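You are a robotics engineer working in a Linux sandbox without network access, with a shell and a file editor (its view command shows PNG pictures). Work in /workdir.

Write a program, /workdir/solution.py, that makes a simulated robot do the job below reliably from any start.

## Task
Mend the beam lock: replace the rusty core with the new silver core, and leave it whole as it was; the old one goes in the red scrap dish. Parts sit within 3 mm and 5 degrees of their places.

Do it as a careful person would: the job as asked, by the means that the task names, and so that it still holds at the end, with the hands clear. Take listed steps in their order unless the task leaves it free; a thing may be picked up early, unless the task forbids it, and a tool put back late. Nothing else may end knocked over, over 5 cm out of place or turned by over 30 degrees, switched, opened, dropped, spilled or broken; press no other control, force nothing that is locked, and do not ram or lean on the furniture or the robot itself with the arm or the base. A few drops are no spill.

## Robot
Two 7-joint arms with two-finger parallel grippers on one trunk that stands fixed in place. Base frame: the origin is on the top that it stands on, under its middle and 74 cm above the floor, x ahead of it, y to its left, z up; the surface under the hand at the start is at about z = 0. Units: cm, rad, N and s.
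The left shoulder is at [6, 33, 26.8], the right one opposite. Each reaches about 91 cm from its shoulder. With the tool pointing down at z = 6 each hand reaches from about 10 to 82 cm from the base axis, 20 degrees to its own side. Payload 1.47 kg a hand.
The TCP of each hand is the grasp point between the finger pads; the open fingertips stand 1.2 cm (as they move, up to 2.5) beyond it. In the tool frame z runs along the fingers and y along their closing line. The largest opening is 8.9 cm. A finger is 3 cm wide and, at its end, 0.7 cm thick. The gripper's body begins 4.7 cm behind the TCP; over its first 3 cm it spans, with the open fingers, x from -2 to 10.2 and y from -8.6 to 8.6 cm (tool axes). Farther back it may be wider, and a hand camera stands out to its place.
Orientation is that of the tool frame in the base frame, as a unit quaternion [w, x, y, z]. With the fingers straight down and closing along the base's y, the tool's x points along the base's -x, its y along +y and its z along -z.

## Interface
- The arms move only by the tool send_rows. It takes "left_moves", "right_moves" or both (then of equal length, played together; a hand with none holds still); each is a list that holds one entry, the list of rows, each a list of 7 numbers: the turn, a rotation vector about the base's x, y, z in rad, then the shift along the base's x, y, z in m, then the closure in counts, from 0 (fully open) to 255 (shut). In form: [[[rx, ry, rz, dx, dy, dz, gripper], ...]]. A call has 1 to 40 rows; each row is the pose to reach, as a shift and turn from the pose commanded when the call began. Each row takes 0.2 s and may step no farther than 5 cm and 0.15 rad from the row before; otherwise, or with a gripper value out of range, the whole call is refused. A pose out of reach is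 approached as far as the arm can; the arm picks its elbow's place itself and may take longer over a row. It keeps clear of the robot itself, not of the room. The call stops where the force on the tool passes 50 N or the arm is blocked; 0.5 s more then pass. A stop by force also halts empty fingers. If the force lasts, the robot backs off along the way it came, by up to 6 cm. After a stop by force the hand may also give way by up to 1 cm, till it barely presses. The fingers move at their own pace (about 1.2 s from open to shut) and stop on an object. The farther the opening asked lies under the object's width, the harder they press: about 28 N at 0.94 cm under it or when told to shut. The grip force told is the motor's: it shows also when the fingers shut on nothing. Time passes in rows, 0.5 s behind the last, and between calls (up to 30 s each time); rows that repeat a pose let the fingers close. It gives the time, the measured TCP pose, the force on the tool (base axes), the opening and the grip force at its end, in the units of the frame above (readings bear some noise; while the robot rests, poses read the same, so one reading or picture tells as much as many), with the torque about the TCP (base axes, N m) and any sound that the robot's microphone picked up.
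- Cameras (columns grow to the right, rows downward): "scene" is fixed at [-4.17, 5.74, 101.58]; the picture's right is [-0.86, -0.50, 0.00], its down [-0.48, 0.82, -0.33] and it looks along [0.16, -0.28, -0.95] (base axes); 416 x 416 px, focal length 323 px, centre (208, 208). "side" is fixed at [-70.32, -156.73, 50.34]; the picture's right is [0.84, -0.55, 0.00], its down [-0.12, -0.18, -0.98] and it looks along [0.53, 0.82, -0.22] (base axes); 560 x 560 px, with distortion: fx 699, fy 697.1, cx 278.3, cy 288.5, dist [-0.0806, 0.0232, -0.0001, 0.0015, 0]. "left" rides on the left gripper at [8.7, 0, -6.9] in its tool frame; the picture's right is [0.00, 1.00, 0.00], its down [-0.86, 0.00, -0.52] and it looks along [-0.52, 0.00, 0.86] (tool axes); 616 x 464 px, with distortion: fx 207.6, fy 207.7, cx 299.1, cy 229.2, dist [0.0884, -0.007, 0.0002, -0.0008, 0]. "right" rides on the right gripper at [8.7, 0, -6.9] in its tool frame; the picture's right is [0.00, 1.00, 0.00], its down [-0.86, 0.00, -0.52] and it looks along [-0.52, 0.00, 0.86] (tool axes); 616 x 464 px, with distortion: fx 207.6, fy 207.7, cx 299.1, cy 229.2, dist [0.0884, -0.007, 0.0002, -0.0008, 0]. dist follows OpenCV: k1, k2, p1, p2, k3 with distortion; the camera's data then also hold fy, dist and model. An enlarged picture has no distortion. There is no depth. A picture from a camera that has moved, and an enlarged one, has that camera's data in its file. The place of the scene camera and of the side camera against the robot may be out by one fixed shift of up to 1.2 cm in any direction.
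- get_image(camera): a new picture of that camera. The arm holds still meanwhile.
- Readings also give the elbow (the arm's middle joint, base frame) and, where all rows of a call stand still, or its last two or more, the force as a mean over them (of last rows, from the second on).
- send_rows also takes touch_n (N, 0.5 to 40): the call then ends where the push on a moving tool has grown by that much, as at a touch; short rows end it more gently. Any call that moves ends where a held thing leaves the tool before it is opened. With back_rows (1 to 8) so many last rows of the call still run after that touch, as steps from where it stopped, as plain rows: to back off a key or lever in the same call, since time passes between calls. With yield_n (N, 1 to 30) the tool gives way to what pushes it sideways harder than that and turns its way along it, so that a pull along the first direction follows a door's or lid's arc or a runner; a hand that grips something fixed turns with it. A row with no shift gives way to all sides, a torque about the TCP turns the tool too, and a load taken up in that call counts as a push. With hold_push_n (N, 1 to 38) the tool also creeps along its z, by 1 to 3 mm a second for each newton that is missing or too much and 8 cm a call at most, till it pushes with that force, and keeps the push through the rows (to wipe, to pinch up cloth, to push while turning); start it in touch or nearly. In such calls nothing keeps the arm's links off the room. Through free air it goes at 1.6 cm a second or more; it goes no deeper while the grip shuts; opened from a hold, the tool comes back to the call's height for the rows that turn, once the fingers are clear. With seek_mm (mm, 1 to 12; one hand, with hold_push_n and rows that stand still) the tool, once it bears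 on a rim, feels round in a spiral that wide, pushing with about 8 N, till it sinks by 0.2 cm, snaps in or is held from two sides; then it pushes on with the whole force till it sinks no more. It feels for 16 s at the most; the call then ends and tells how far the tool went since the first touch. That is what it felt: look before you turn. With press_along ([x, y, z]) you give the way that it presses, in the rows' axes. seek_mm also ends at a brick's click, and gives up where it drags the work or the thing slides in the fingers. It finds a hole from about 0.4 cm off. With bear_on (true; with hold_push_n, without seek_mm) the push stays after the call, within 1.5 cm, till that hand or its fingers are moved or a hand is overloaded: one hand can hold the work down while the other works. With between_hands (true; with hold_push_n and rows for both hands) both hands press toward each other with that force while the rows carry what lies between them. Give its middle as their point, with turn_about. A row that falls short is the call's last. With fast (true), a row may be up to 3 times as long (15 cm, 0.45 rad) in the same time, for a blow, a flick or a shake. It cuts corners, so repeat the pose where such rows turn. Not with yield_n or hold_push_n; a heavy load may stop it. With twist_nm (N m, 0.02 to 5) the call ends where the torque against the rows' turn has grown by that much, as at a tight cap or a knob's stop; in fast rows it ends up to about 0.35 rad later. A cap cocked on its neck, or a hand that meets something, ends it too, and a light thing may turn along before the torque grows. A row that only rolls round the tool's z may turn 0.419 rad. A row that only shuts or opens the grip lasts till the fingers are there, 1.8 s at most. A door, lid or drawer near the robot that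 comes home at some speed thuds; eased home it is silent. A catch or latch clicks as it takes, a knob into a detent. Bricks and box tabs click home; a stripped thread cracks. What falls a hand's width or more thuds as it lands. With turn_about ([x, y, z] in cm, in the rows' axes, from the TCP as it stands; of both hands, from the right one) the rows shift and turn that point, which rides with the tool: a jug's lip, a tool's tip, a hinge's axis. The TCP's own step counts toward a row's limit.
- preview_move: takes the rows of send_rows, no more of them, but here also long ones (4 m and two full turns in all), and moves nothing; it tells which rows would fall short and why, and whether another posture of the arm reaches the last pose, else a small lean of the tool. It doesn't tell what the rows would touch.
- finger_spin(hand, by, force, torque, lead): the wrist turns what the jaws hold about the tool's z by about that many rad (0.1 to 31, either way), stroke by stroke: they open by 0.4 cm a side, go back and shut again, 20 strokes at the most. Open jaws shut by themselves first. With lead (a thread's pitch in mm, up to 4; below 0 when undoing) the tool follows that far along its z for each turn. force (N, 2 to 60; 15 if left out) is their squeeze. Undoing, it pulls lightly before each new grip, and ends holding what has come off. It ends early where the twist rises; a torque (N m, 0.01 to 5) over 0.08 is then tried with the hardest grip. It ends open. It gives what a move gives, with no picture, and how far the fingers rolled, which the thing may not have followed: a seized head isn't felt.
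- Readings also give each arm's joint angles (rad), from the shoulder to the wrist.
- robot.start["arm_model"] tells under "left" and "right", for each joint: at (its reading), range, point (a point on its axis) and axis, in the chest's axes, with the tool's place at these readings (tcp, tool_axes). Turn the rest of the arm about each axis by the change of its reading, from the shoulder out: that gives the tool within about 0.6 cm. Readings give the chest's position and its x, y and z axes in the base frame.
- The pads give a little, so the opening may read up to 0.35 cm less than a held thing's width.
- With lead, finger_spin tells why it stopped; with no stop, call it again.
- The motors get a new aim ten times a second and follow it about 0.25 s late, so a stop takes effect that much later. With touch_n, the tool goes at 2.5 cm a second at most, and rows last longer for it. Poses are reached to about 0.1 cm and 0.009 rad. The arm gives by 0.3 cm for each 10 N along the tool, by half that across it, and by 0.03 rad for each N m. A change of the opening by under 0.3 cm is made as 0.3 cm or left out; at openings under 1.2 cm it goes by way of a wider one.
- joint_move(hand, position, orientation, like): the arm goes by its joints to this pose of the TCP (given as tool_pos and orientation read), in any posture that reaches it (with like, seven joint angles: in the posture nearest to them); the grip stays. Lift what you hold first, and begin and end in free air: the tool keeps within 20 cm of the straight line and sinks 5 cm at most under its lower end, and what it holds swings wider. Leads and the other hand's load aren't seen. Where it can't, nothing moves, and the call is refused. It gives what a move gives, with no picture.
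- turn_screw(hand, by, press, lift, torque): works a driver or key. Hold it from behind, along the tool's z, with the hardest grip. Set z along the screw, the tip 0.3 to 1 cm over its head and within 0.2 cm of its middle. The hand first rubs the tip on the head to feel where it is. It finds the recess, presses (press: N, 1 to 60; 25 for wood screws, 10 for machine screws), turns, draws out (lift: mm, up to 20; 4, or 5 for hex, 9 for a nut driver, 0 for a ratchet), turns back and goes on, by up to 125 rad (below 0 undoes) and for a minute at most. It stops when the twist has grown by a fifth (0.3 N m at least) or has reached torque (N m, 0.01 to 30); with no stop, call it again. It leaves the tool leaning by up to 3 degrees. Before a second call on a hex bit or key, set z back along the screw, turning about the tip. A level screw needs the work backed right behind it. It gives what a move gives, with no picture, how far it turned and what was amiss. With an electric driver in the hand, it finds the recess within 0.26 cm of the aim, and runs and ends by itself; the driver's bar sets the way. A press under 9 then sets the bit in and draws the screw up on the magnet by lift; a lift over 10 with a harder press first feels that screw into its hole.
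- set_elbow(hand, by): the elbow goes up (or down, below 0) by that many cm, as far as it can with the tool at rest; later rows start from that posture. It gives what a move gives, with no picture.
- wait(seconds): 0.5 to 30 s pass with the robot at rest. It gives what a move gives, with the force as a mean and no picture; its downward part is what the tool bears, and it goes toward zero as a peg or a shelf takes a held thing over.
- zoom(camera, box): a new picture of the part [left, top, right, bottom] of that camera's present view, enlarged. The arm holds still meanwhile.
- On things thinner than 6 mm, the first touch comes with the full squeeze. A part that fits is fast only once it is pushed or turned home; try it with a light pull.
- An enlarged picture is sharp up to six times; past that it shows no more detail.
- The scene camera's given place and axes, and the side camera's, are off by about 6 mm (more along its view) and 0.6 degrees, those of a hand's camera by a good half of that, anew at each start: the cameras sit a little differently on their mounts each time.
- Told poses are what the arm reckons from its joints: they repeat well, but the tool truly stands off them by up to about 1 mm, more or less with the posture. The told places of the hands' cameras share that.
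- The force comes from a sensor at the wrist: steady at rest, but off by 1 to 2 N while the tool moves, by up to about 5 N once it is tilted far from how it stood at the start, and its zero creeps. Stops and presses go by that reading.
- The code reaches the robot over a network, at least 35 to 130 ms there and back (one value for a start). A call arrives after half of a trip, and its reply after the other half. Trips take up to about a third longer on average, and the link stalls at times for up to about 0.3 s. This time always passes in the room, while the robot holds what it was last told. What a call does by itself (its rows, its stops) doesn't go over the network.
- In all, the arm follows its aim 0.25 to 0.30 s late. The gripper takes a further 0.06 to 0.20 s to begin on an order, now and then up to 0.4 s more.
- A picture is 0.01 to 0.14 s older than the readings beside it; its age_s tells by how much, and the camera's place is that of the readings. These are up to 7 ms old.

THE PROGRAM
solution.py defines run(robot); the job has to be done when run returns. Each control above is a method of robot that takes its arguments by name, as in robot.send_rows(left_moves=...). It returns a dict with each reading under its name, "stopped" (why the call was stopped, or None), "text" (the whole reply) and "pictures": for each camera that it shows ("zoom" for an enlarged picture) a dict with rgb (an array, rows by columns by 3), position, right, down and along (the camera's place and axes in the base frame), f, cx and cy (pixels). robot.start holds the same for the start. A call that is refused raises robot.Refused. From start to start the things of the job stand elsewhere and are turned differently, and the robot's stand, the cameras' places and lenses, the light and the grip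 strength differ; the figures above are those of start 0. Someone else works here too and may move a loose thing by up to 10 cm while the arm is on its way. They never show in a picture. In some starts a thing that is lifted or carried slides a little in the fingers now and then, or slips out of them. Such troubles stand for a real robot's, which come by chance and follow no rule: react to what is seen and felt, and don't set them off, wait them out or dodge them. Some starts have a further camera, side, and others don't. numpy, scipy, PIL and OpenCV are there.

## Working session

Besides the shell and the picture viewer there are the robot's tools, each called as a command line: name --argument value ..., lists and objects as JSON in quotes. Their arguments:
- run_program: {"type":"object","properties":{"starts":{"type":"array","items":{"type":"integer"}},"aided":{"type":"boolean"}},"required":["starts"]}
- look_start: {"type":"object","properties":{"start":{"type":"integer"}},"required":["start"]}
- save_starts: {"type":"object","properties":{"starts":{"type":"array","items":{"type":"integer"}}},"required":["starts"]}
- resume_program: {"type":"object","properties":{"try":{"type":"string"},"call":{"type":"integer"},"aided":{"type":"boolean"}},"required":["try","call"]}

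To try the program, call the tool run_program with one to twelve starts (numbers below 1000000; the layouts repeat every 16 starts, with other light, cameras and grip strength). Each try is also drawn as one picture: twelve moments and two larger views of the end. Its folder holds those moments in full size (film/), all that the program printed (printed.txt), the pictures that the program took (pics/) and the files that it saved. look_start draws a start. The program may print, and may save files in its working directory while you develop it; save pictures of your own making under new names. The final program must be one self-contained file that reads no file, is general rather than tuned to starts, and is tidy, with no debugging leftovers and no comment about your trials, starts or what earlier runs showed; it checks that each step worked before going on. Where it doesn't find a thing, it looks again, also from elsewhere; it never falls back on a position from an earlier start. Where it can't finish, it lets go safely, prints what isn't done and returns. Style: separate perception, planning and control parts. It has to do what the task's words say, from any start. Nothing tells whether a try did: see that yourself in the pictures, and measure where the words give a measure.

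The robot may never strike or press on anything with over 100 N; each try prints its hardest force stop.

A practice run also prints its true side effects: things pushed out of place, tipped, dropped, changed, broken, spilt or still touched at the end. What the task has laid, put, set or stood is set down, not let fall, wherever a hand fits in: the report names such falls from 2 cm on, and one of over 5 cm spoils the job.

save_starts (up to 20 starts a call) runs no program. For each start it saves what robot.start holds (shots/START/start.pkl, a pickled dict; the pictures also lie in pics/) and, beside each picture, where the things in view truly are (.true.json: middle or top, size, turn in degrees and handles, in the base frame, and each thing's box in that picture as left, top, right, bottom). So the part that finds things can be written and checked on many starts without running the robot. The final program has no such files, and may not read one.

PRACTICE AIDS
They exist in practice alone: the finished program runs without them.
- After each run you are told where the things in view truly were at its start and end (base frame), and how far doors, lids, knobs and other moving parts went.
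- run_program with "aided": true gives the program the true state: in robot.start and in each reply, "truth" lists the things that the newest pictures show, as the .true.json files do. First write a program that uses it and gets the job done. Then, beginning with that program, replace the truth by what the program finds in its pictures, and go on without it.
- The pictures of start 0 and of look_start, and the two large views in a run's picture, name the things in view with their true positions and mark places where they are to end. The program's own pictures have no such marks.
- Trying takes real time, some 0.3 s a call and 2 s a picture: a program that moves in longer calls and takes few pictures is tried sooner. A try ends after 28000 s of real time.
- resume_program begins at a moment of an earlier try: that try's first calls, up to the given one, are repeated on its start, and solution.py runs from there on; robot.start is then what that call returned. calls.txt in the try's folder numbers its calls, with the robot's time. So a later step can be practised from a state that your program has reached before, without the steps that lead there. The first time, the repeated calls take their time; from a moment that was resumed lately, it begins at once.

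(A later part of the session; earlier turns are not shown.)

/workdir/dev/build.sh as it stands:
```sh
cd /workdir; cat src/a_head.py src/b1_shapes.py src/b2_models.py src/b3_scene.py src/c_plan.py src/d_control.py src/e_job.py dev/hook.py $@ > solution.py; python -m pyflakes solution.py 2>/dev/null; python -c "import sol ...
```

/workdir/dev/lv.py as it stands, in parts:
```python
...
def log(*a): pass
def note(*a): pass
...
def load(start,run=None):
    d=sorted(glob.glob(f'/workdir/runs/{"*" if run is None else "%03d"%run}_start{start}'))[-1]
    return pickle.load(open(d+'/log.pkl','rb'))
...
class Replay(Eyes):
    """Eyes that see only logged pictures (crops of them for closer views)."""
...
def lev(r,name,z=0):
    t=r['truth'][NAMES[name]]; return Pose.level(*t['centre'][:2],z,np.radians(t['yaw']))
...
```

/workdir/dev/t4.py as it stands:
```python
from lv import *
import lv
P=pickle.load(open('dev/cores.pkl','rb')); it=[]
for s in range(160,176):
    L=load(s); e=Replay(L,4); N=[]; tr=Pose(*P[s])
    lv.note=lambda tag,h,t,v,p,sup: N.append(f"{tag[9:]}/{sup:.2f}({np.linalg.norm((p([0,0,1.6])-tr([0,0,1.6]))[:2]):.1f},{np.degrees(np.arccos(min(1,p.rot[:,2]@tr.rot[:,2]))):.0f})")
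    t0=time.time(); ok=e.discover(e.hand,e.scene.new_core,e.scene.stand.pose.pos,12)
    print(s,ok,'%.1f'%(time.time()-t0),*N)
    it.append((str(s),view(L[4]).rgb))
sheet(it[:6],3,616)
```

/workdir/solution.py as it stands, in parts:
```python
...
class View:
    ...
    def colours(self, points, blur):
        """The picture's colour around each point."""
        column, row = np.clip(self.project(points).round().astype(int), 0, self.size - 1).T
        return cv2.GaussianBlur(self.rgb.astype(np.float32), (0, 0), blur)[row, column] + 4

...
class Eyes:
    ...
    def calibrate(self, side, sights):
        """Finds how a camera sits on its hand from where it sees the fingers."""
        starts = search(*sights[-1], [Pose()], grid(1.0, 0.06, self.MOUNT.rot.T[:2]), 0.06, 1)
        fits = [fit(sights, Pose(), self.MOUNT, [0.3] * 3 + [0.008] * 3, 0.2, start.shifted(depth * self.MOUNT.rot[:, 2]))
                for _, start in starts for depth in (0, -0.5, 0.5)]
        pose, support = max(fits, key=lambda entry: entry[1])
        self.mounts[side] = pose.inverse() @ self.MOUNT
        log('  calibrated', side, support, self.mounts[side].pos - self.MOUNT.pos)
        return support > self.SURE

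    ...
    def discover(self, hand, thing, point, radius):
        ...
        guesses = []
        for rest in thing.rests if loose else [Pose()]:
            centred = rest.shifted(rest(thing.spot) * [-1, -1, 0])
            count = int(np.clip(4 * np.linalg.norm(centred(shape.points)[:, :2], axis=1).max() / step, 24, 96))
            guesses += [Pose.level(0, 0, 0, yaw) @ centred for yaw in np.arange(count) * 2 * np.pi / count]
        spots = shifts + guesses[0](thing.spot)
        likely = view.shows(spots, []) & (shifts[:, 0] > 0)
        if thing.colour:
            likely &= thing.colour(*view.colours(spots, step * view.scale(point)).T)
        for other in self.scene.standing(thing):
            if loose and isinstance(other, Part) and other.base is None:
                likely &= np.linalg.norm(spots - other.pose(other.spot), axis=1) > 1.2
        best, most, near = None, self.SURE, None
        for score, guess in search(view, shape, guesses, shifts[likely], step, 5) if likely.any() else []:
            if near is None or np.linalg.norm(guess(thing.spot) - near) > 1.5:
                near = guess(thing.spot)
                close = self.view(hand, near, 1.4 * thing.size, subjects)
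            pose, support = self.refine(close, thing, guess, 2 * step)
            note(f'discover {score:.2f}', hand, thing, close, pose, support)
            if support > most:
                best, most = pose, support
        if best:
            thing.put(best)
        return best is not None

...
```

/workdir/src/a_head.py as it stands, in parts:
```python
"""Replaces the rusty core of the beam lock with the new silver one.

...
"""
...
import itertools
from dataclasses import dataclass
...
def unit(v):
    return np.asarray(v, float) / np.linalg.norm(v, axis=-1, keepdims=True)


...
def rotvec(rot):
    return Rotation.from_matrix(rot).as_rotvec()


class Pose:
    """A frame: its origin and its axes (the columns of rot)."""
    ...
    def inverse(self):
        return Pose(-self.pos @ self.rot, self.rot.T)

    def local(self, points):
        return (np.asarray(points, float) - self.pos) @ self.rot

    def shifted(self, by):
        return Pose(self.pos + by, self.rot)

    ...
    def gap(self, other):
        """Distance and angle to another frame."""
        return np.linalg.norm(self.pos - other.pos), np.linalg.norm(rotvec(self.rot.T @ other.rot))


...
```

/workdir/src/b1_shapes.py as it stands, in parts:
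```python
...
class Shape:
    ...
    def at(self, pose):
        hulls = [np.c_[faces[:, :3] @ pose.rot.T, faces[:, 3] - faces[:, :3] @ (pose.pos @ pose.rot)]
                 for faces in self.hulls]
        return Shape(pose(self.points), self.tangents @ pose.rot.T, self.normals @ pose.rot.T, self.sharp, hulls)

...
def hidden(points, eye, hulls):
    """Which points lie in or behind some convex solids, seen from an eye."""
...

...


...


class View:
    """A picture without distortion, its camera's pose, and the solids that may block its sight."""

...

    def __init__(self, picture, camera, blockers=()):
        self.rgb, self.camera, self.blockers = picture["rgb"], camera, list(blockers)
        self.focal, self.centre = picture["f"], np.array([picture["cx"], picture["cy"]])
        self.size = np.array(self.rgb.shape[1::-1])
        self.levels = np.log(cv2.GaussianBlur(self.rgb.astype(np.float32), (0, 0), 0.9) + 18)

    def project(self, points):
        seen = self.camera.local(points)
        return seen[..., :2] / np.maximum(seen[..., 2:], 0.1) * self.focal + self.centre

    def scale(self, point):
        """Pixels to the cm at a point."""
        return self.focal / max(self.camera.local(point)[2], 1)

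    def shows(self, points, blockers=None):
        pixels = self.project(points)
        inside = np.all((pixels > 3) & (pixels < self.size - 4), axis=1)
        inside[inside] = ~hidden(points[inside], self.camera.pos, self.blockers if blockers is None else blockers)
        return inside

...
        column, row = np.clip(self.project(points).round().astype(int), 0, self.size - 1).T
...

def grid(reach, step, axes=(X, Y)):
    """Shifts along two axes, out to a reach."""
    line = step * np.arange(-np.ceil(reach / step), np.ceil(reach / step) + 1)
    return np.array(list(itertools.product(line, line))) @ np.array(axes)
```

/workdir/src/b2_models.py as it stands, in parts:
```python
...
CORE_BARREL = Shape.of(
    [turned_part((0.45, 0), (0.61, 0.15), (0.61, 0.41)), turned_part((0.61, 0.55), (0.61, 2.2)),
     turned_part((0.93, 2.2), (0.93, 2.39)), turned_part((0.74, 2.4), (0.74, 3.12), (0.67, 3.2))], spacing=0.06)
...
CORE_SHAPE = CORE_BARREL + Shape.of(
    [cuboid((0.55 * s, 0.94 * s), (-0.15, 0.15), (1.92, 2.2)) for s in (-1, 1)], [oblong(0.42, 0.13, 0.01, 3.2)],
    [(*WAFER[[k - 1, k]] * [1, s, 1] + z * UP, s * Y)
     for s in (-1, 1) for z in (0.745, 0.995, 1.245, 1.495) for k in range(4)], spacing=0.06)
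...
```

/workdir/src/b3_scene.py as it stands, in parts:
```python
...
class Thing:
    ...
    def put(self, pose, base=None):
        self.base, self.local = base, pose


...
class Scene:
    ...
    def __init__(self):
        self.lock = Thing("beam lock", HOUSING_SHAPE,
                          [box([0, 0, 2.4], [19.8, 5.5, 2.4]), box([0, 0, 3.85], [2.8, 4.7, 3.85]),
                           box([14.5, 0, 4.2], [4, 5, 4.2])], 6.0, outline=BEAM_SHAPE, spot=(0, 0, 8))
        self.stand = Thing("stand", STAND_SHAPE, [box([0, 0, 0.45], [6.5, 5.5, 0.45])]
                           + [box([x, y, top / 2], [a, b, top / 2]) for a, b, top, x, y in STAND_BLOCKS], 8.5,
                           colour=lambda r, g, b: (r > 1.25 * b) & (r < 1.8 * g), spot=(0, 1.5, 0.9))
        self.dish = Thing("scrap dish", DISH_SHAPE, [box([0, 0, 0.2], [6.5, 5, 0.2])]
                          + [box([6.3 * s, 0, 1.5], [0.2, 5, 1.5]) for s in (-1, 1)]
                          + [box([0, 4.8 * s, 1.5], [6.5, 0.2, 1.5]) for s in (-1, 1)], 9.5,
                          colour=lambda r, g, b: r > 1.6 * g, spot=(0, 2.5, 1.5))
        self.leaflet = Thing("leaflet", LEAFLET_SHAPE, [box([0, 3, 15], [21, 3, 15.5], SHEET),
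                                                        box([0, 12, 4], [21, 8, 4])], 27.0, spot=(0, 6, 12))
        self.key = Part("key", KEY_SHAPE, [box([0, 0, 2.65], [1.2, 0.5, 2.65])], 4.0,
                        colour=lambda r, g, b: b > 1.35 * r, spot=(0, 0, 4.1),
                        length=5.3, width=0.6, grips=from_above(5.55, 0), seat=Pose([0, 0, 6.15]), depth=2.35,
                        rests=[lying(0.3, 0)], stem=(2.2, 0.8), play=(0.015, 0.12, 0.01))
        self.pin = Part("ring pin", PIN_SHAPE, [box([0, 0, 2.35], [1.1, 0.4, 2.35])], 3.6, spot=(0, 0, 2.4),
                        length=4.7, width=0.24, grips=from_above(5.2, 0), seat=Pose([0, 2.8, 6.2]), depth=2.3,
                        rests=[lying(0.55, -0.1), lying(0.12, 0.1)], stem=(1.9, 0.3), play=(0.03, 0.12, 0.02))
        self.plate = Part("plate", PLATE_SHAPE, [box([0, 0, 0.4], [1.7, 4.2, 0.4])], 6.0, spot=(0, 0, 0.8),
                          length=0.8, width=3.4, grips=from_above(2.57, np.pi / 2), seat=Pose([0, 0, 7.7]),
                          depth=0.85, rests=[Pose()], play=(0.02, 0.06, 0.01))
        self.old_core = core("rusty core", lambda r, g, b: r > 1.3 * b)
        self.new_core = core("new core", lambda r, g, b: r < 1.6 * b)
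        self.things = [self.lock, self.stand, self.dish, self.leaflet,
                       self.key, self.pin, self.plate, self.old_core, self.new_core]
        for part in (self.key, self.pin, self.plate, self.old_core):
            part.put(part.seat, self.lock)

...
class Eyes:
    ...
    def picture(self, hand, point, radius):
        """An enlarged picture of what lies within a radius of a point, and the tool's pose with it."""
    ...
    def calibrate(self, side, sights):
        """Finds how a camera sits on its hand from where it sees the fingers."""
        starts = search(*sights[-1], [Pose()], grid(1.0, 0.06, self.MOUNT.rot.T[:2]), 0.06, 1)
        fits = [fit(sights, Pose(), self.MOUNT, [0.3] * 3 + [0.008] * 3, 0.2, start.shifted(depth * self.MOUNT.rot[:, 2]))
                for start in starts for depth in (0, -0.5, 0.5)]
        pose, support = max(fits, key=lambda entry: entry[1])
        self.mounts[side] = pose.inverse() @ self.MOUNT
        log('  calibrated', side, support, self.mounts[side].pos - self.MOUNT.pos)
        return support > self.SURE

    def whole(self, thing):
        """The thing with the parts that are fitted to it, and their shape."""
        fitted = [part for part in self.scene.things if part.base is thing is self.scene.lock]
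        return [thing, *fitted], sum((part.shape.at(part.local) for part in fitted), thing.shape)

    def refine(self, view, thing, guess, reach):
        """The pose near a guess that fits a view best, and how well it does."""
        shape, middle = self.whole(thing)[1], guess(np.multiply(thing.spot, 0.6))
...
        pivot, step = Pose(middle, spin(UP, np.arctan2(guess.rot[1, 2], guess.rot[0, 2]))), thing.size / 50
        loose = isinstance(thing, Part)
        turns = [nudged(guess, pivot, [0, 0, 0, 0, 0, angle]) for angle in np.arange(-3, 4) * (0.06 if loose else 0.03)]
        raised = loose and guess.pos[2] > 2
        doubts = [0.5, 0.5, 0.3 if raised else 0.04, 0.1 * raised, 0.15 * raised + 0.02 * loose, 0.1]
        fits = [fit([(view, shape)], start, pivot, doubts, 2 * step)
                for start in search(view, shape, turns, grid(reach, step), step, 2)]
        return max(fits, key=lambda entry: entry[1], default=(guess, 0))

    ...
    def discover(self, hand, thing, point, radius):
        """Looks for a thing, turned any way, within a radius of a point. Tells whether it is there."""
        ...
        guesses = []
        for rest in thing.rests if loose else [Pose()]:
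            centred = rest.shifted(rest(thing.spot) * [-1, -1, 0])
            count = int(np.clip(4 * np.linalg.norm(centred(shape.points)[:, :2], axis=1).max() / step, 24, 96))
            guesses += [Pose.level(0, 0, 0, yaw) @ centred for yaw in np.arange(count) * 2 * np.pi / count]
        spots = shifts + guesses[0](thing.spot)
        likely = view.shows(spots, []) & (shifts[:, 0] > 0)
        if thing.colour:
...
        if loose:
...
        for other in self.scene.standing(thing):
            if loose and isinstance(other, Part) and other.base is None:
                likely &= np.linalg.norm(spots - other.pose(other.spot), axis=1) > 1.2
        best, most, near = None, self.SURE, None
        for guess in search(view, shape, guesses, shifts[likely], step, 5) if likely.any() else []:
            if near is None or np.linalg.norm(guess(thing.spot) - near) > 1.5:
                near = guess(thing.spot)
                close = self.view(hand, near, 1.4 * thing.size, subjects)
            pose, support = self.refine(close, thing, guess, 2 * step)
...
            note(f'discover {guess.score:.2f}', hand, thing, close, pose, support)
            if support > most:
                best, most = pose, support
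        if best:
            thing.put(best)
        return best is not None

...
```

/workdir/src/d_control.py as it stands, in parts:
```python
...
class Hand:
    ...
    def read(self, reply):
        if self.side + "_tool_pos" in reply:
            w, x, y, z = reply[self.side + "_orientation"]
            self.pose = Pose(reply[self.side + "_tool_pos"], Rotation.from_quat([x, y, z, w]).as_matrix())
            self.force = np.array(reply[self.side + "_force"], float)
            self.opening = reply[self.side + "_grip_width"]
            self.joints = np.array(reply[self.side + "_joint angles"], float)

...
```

```bash
cd /workdir; python - <<'EOF'
s=open('src/b1_shapes.py').read()
a=s.index('class View:'); b=s.index('def grid(')
s=s[:a]+'''def heading(across, count):
    """Which of so many directions, over half a turn, each edge is square to."""
    return np.round(np.arctan2(across[:, 1], across[:, 0]) * count / np.pi).astype(int) % count


def balanced(evidence, across):
    """The mean evidence for some edges; the direction that is borne out worst counts for half."""
    weights = (across @ np.array([[1, 0.707, 0, -0.707], [0, 0.707, 1, 0.707]])) ** 8 + 1e-3
    return (evidence.mean(-1) + (evidence @ (weights / weights.sum(0)).astype(np.float32)).min(-1)) / 2


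class View:
    """A picture without distortion, its camera's pose, and the solids that may block its sight."""

    EDGE = 0.015    # a step in the log of the brightness, per pixel, that makes a clear edge

    def __init__(self, picture, camera, blockers=()):
        self.rgb, self.camera, self.blockers = picture["rgb"], camera, list(blockers)
        self.focal, self.centre = picture["f"], np.array([picture["cx"], picture["cy"]])
        self.size = np.array(self.rgb.shape[1::-1])
        self.levels = np.log(cv2.GaussianBlur(self.rgb.astype(np.float32), (0, 0), 0.9) + 18)

    def project(self, points):
        seen = self.camera.local(points)
        return seen[..., :2] / np.maximum(seen[..., 2:], 0.1) * self.focal + self.centre

    def scale(self, point):
        """Pixels to the cm at a point."""
        return self.focal / max(self.camera.local(point)[2], 1)

    def shows(self, points, blockers=None):
        pixels = self.project(points)
        inside = np.all((pixels > 3) & (pixels < self.size - 4), axis=1)
        inside[inside] = ~hidden(points[inside], self.camera.pos, self.blockers if blockers is None else blockers)
        return inside

    def around(self, layer, points, radius):
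        """The mean of a layer of the picture within about a radius of each point."""
        column, row = np.clip(self.project(points).round().astype(int), 0, self.size - 1).T
        width = 1 + int(2 * radius * self.scale(points.mean(0)))
        return cv2.blur(layer.astype(np.float32), (width, width))[row, column]

    def edges(self, shape, most, cell=2, sliding=False):
        """Points of a shape's edges that the picture should show, and their directions in the picture.

        Of the points that run the same way through a cell of pixels, one is kept."""
        facing = (shape.normals * (self.camera.pos - shape.points)[:, None]).sum(2) > 0
        keep = np.flatnonzero((facing[:, 0] != facing[:, 1]) | (shape.sharp & facing[:, 0]))
        keep = keep[::1 + len(keep) // (4 * most)]
        if sliding:
            keep = keep[~hidden(shape.points[keep], self.camera.pos, shape.hulls)]
        else:
            keep = keep[self.shows(shape.points[keep], shape.hulls + self.blockers)]
        points = shape.points[keep]
        pixels = self.project(points)
        across = unit((self.project(points + 1e-3 * shape.tangents[keep]) - pixels)[:, ::-1] * [1, -1] + 1e-12)
        keep = np.sort(np.unique(np.round(pixels / cell) @ [4, 1e5] + heading(across, 4), return_index=True)[1])
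        keep = keep[np.linspace(0, len(keep) - 1, min(most, len(keep))).astype(int)]
        return points[keep], across[keep]

    @functools.cached_property
    def clearness(self):
        """For eight directions: how clear an edge runs through each pixel."""
        dx, dy = (cv2.Sobel(self.levels, cv2.CV_32F, 1 - k, k, scale=1 / 8) for k in (0, 1))
        slopes = np.array([np.sqrt(((dx * np.cos(angle) + dy * np.sin(angle)) ** 2).mean(2))
                           for angle in np.arange(8, dtype=np.float32) * np.pi / 8])
        square = np.maximum(slopes - 1.5 * np.roll(slopes, 4, 0), 0) ** 2
        return square / (square + self.EDGE ** 2)

    def edge_maps(self, shrink):
        """For eight directions: how clear an edge lies near each pixel of the shrunk picture."""
        maps = []
        for clear in self.clearness:
            clear = cv2.dilate(clear, np.ones((1 + 2 * round(shrink / 2),) * 2))
            clear = cv2.resize(clear, None, fx=1 / shrink, fy=1 / shrink, interpolation=cv2.INTER_AREA)
            maps.append(np.pad((clear + cv2.dilate(clear, np.ones((3, 3)))) / 2, 1, constant_values=0.25))
        return np.array(maps)

    def nearest_edges(self, pixels, across, reach):
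        """Looks square to each expected edge. Gives the offset of the likeliest one and its clearness."""
        offsets = np.arange(-np.ceil(2 * reach) - 2, np.ceil(2 * reach) + 3)
        samples = (pixels[:, None, None] + offsets[:, None, None] * across[:, None, None]
                   + np.arange(-2, 3)[:, None] * (across[:, ::-1] * [1, -1])[:, None, None])
        samples = samples.reshape(len(pixels), -1, 2).astype(np.float32)
        profile = cv2.remap(self.levels, samples, None, cv2.INTER_LINEAR, borderMode=cv2.BORDER_REPLICATE)
        profile = profile.reshape(len(pixels), len(offsets), 5, 3).mean(2)
        slope = np.linalg.norm(profile[:, 2:] - profile[:, :-2], axis=2) / (2 * 3 ** 0.5)
        before, middle, after = slope[:, :-2], slope[:, 1:-1], slope[:, 2:]
        peaks = offsets[2:-2] + 0.5 * (before - after) / np.minimum(before - 2 * middle + after, -1e-9)
        clear = np.where((middle >= before) & (middle > after), middle ** 2 / (middle ** 2 + self.EDGE ** 2), 0)
        best = (clear * np.exp(-0.5 * (peaks / reach) ** 2)).argmax(1)
        rows = np.arange(len(pixels))
        return np.clip(peaks[rows, best], offsets[0], offsets[-1]), clear[rows, best]

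    def support(self, shape):
        """The share of a shape's edges that the picture bears out."""
        points, across = self.edges(shape, 600)
        if len(points) < 8:
            return 0.0
        miss, clear = self.nearest_edges(self.project(points), across, 1.5)
        return balanced(clear * np.exp(-0.5 * (miss / 1.5) ** 2), across)


def nudged(pose, pivot, change):
    """A pose after a shift and a turn, both given in a pivot's frame."""
    return pivot @ Pose(change[:3], Rotation.from_rotvec(change[3:]).as_matrix()) @ pivot.inverse() @ pose


def search(view, shape, guesses, shifts, step, count):
    """Slides some guesses of a shape's pose by many shifts. Gives the best few poses that differ."""
    middle = guesses[0](shape.points.mean(0)) + shifts.mean(0)
    shrink = max(1.05, 0.5 * step * view.scale(middle))
    maps = view.edge_maps(shrink)
    _, height, width = maps.shape
    # Shifts are taken in patches, within which the shape shows the same edges.
    patch = np.round((shifts - shifts.mean(0)) / (0.3 * np.linalg.norm(middle - view.camera.pos))) @ [1, 1e2, 1e4]
    found = []
    for guess, some in itertools.product(guesses, [shifts[patch == k] for k in np.unique(patch)]):
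        points, across = view.edges(shape.at(guess.shifted(some.mean(0))), 150, 2 * shrink, np.ptp(shifts, axis=0).max() > 5)
        if len(points) < 12:
            continue
        x, y, z = (view.camera.local(points - some.mean(0)).T[:, None].astype(np.float32)
                   + (some @ view.camera.rot).T[:, :, None].astype(np.float32))
        zoom, (left, top) = np.float32(view.focal / shrink) / np.maximum(z, 0.1), (view.centre + 0.5) / shrink + 1
        column = np.clip(x * zoom + np.float32(left), 0, width - 1).astype(np.int32)
        row = np.clip(y * zoom + np.float32(top), 0, height - 1).astype(np.int32)
        scores = balanced(maps.ravel()[(heading(across, 8) * height + row) * width + column], across)
        found.append((scores.max(), guess.shifted(some[scores.argmax()])))
    best, probes = [], shape.points[::25]
    for score, pose in sorted(found, key=lambda entry: -entry[0]):
        if len(best) < count and all(np.abs(pose(probes) - old(probes)).max() > 4 * step for old in best):
            best.append(pose)
            pose.score = score
    return best


def fit(sights, guess, pivot, doubts, reach, start=None):
    """Moves a pose until the edges of its shapes meet those in their views, given as (view, shape).

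    Doubts tell how far the guess may be off along and about the pivot's axes; reach is how far the
    start may be off, in cm. Gives the pose and its support."""
    doubts = np.array(doubts, float)
    off = pivot.inverse() @ (start or guess) @ guess.inverse() @ pivot
    change = np.r_[off.pos, rotvec(off.rot)]
    for share in (1, 0.7, 0.5, 0.35, 0.25, 0.15, 0.1, 0):
        pose, rows, misses, weights = nudged(guess, pivot, change), [], [], []
        for view, shape in sights:
            points, across = view.edges(shape.at(pose), 400)
            if len(points) < 8:
                continue
            pixels = view.project(points)
            width = max(share * reach * view.scale(points.mean(0)), 1.3)
            miss, clear = view.nearest_edges(pixels, across, width)
            moved = [view.project(nudged(guess, pivot, change + 1e-4 * axis)(pose.local(points))) for axis in np.eye(6)]
            rows.append(((np.array(moved) - pixels) * across).sum(2).T * doubts / 1e-4 / (0.5 * width))
            misses.append(miss / (0.5 * width))
            weights.append(clear * min(1, 50 / len(points)))
        if not rows:
            return guess, 0.0
        rows, misses, weights, stride = np.vstack(rows), np.concatenate(misses), np.concatenate(weights), np.zeros(6)
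        for _ in range(4):
            trusted = rows.T * weights / (1 + (misses - rows @ stride) ** 2 / 2)
            stride = np.linalg.solve(trusted @ rows + np.eye(6), trusted @ misses - change / (doubts + 1e-9))
        change = change + stride * doubts
    pose = nudged(guess, pivot, change)
    return pose, np.mean([view.support(shape.at(pose)) for view, shape in sights])


'''+s[b:]
open('src/b1_shapes.py','w').write(s)
s=open('src/a_head.py').read()
s=s.replace('import itertools','import functools\nimport itertools')
open('src/a_head.py','w').write(s)
s=open('src/b3_scene.py').read()
s=s.replace('for _, start in','for start in')
s=s.replace('''        shape, middle = self.whole(thing)[1], guess(np.multiply(thing.spot, 0.6))
''','''        shape, middle = self.whole(thing)[1], guess(np.multiply(thing.spot, 0.6))
        shape = CORE_BARREL if thing.shape is CORE_SHAPE else shape
''')
s=s.replace('''            likely &= thing.colour(*view.colours(spots, step * view.scale(point)).T)
''','''            likely &= view.around(thing.colour(*np.moveaxis(view.rgb + 4.0, 2, 0)), spots, thing.size / 6) > 0.5
        if loose:
            likely &= view.around(view.clearness.max(0), spots, 1.2) > 0.08
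''')
s=s.replace('for score, guess in search','for guess in search').replace("f'discover {score:.2f}'","f'discover {guess.score:.2f}'")
s=s.replace('''            note(f'discover''','''            support *= min(1, close.shows(pose(shape.points[::5])).mean() / 0.7)
            note(f'discover''')
open('src/b3_scene.py','w').write(s)
EOF
sed -i 's/^def support.*/def support(v,shape,sig):\n    p,a=v.edges(shape,1500)\n    if len(p)<8: return 0\n    miss,clear=v.nearest_edges(v.project(p),a,sig*1.5); return (clear*np.exp(-.5*(miss\/sig)**2)).mean()\ndef _old(v,shape,sig):/' dev/tune.py
sed -i 's/v.edges(shape,n)\[0\]/v.edges(shape,n,2)[0]/' dev/lv.py
python dev/t4.py
cat > dev/t7.py <<'EOF'
from lv import *
import lv
names=sys.argv[1:]
for s in range(160,176):
  L=load(s); tr=L[-1]
  for name in names:
   for i in (0,1)+((2,) if name=='scrap dish' else ()):
    e=Replay(L,i); N=[]; th=e.by[name]; T=lev(tr,name)@Pose([0,-9.65*(name=='leaflet'),0]); th.put(None)
    if name!='beam lock': e.scene.lock.put(lev(tr,'beam lock'))
    if abs(T.pos[1]-L[i]['point'][1])>37: continue
    lv.note=lambda tag,h,t,v,p,sup: N.append(f"{tag[9:]}/{sup:.2f}({p.gap(T)[0]:.1f},{np.degrees(p.gap(T)[1]):.0f})")
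    t0=time.time(); ok=e.discover(e.hand,th,L[i]['point']*[1,1,0],36 if i<2 else 12)
    print(s,name[:6],i,'%3.0f'%(T.pos[1]-L[i]['point'][1]),'%.1f'%(time.time()-t0),*N[:4])
EOF
python dev/t7.py 'scrap dish'
```

```text
160 True 2.4 0.71/0.70(0.0,0) 0.64/0.41(0.8,81) 0.62/0.38(20.7,69) 0.61/0.31(20.4,83) 0.61/0.32(20.6,81)
161 True 2.9 0.86/0.74(0.2,2) 0.73/0.41(1.6,78) 0.72/0.41(1.6,78) 0.72/0.41(1.6,78) 0.72/0.41(1.6,78)
162 True 3.3 0.75/0.72(0.0,1) 0.70/0.41(19.5,112) 0.69/0.42(1.5,81) 0.69/0.39(1.4,81) 0.68/0.41(1.4,81)
163 True 2.3 0.72/0.69(0.2,1) 0.62/0.38(0.7,84) 0.62/0.40(0.6,82) 0.62/0.38(0.5,81) 0.62/0.37(0.6,81)
164 True 3.4 0.76/0.76(0.1,2) 0.69/0.52(0.8,80) 0.68/0.51(0.8,80) 0.67/0.54(0.8,81) 0.66/0.43(0.7,126)
165 True 2.2 0.65/0.71(0.2,1) 0.62/0.38(1.1,82) 0.60/0.37(1.1,82) 0.60/0.37(1.0,82) 0.58/0.37(1.0,82)
166 False 2.3 0.70/0.39(1.4,81) 0.70/0.41(1.4,81) 0.70/0.39(1.4,81) 0.69/0.42(1.4,81) 0.69/0.41(1.4,81)
167 True 2.6 0.75/0.70(0.2,1) 0.74/0.39(1.3,81) 0.73/0.40(1.3,80) 0.72/0.39(1.3,80) 0.71/0.38(1.3,80)
168 True 2.4 0.67/0.34(8.1,82) 0.67/0.34(8.1,83) 0.65/0.34(8.1,83) 0.65/0.73(0.0,1) 0.64/0.34(8.1,83)
169 False 2.6 0.66/0.43(21.1,82) 0.66/0.38(21.1,83) 0.66/0.39(21.2,82) 0.65/0.33(22.3,158) 0.65/0.44(21.1,82)
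170 True 3.1 0.73/0.67(0.1,2) 0.70/0.42(1.7,80) 0.70/0.42(1.1,78) 0.69/0.41(1.1,78) 0.68/0.42(1.7,80)
171 True 2.1 0.74/0.73(0.0,1) 0.69/0.41(1.5,79) 0.69/0.39(1.5,79) 0.68/0.33(1.5,79) 0.68/0.39(1.5,79)
172 True 2.5 0.68/0.71(0.1,1) 0.57/0.49(0.2,15) 0.56/0.28(1.6,79) 0.55/0.22(9.5,122) 0.55/0.27(15.5,79)
173 True 2.7 0.76/0.74(0.1,1) 0.74/0.46(0.7,82) 0.73/0.48(0.6,82) 0.73/0.46(0.7,82) 0.72/0.49(0.7,82)
174 True 2.8 0.78/0.71(0.2,1) 0.73/0.38(0.1,79) 0.72/0.38(1.2,80) 0.72/0.38(1.2,80) 0.72/0.40(0.2,80)
175 False 2.7 0.74/0.42(1.0,79) 0.72/0.44(0.8,81) 0.71/0.42(0.9,80) 0.71/0.44(0.8,80) 0.70/0.43(0.9,80)
160 scrap  2   0 1.0 0.98/0.90(0.3,180) 0.98/0.91(0.3,0) 0.66/0.73(0.4,179) 0.65/0.73(0.3,178)
161 scrap  0  -3 0.7 0.98/0.72(0.3,0) 0.96/0.71(0.1,180) 0.55/0.26(0.5,11) 0.53/0.30(0.4,167)
161 scrap  1 -27 0.7 0.92/0.88(0.2,0) 0.88/0.83(0.2,180) 0.69/0.42(0.4,175) 0.66/0.34(0.9,11)
161 scrap  2   0 1.1 0.96/0.88(0.2,0) 0.96/0.85(0.0,180) 0.67/0.72(0.1,2) 0.66/0.73(0.1,178)
162 scrap  2   0 1.0 0.97/0.86(0.1,180) 0.97/0.87(0.2,0) 0.70/0.72(0.2,2) 0.63/0.68(0.2,178)
163 scrap  0 -35 0.6 0.66/0.51(2.1,1) 0.65/0.65(1.4,179) 0.64/0.65(2.1,179) 0.64/0.45(1.9,0)
163 scrap  2   0 1.0 0.97/0.88(0.1,180) 0.96/0.90(0.2,0) 0.66/0.77(0.1,178) 0.63/0.76(0.1,179)
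164 scrap  0 -24 0.7 0.99/0.78(0.1,1) 0.97/0.78(0.1,179) 0.61/0.36(0.4,174) 0.61/0.34(1.7,90)
164 scrap  2   0 1.0 0.97/0.89(0.1,0) 0.97/0.90(0.1,180) 0.64/0.44(0.4,174) 0.62/0.55(0.3,4)
165 scrap  0  -5 0.8 0.97/0.82(0.4,180) 0.97/0.84(0.4,1) 0.70/0.82(0.4,180) 0.69/0.35(0.3,9)
165 scrap  1 -29 0.7 0.98/0.70(0.3,179) 0.94/0.74(0.3,1) 0.81/0.27(0.3,175) 0.74/0.29(0.6,172)
165 scrap  2   0 1.1 0.98/0.85(0.3,0) 0.96/0.85(0.3,180) 0.60/0.71(0.3,2) 0.58/0.70(0.2,178)
166 scrap  0 -23 0.7 0.97/0.92(0.2,0) 0.93/0.85(0.2,180) 0.79/0.54(0.3,1) 0.78/0.45(0.4,4)
166 scrap  2   0 1.1 0.98/0.91(0.2,0) 0.98/0.91(0.2,180) 0.67/0.73(0.1,2) 0.65/0.73(0.1,178)
167 scrap  0 -34 0.7 0.76/0.47(2.3,0) 0.76/0.51(2.3,180) 0.59/0.31(1.9,173) 0.59/0.49(2.4,90)
167 scrap  2   0 1.1 0.98/0.89(0.2,180) 0.97/0.72(0.2,2) 0.64/0.72(0.2,178) 0.62/0.71(0.2,179)
168 scrap  0 -32 0.7 0.87/0.48(2.0,1) 0.85/0.48(2.5,180) 0.80/0.83(0.3,0) 0.79/0.84(0.3,180)
168 scrap  2   0 1.0 0.99/0.74(0.1,1) 0.98/0.87(0.1,180) 0.72/0.74(0.2,2) 0.69/0.73(0.1,178)
169 scrap  0 -22 0.7 0.97/0.82(0.4,0) 0.94/0.81(0.4,180) 0.72/0.41(0.8,7) 0.70/0.33(1.9,6)
169 scrap  2   0 1.0 0.98/0.74(0.3,2) 0.98/0.90(0.3,180) 0.72/0.74(0.3,178) 0.67/0.73(0.3,179)
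170 scrap  0  -4 0.6 0.97/0.47(0.4,180) 0.97/0.73(0.3,0) 0.60/0.33(0.6,11) 0.57/0.31(0.4,11)
170 scrap  1 -28 0.7 0.88/0.74(0.2,180) 0.88/0.76(0.2,1) 0.66/0.37(0.9,170) 0.62/0.32(1.9,12)
170 scrap  2   0 1.0 0.98/0.86(0.1,180) 0.98/0.86(0.1,0) 0.74/0.52(0.4,3) 0.73/0.56(0.4,176)
171 scrap  2   0 1.0 0.98/0.90(0.1,179) 0.98/0.91(0.1,1) 0.71/0.77(0.1,178) 0.71/0.77(0.1,2)
172 scrap  2   0 1.0 0.98/0.79(0.2,180) 0.98/0.76(0.1,2) 0.67/0.77(0.1,178) 0.66/0.77(0.1,2)
173 scrap  0  -2 0.7 0.99/0.62(0.3,0) 0.98/0.46(0.2,180) 0.58/0.27(0.6,12) 0.52/0.25(0.4,167)
173 scrap  1 -26 0.7 0.99/0.75(0.1,0) 0.96/0.76(0.1,180) 0.65/0.48(0.9,170) 0.61/0.27(2.0,86)
173 scrap  2   0 1.1 0.99/0.90(0.1,180) 0.96/0.90(0.1,0) 0.67/0.77(0.1,178) 0.65/0.75(0.1,2)
174 scrap  0 -23 0.7 0.98/0.76(0.4,0) 0.95/0.75(0.4,180) 0.72/0.40(0.3,177) 0.67/0.28(0.8,173)
174 scrap  2   0 1.1 0.99/0.89(0.2,180) 0.98/0.89(0.3,0) 0.63/0.72(0.2,178) 0.62/0.73(0.2,2)
175 scrap  0 -16 0.8 0.97/0.68(0.1,180) 0.97/0.70(0.1,0) 0.69/0.29(0.3,4) 0.63/0.25(0.8,168)
175 scrap  2   0 1.0 0.99/0.80(0.2,179) 0.96/0.85(0.2,0) 0.71/0.63(0.2,2) 0.70/0.64(0.3,178)
```

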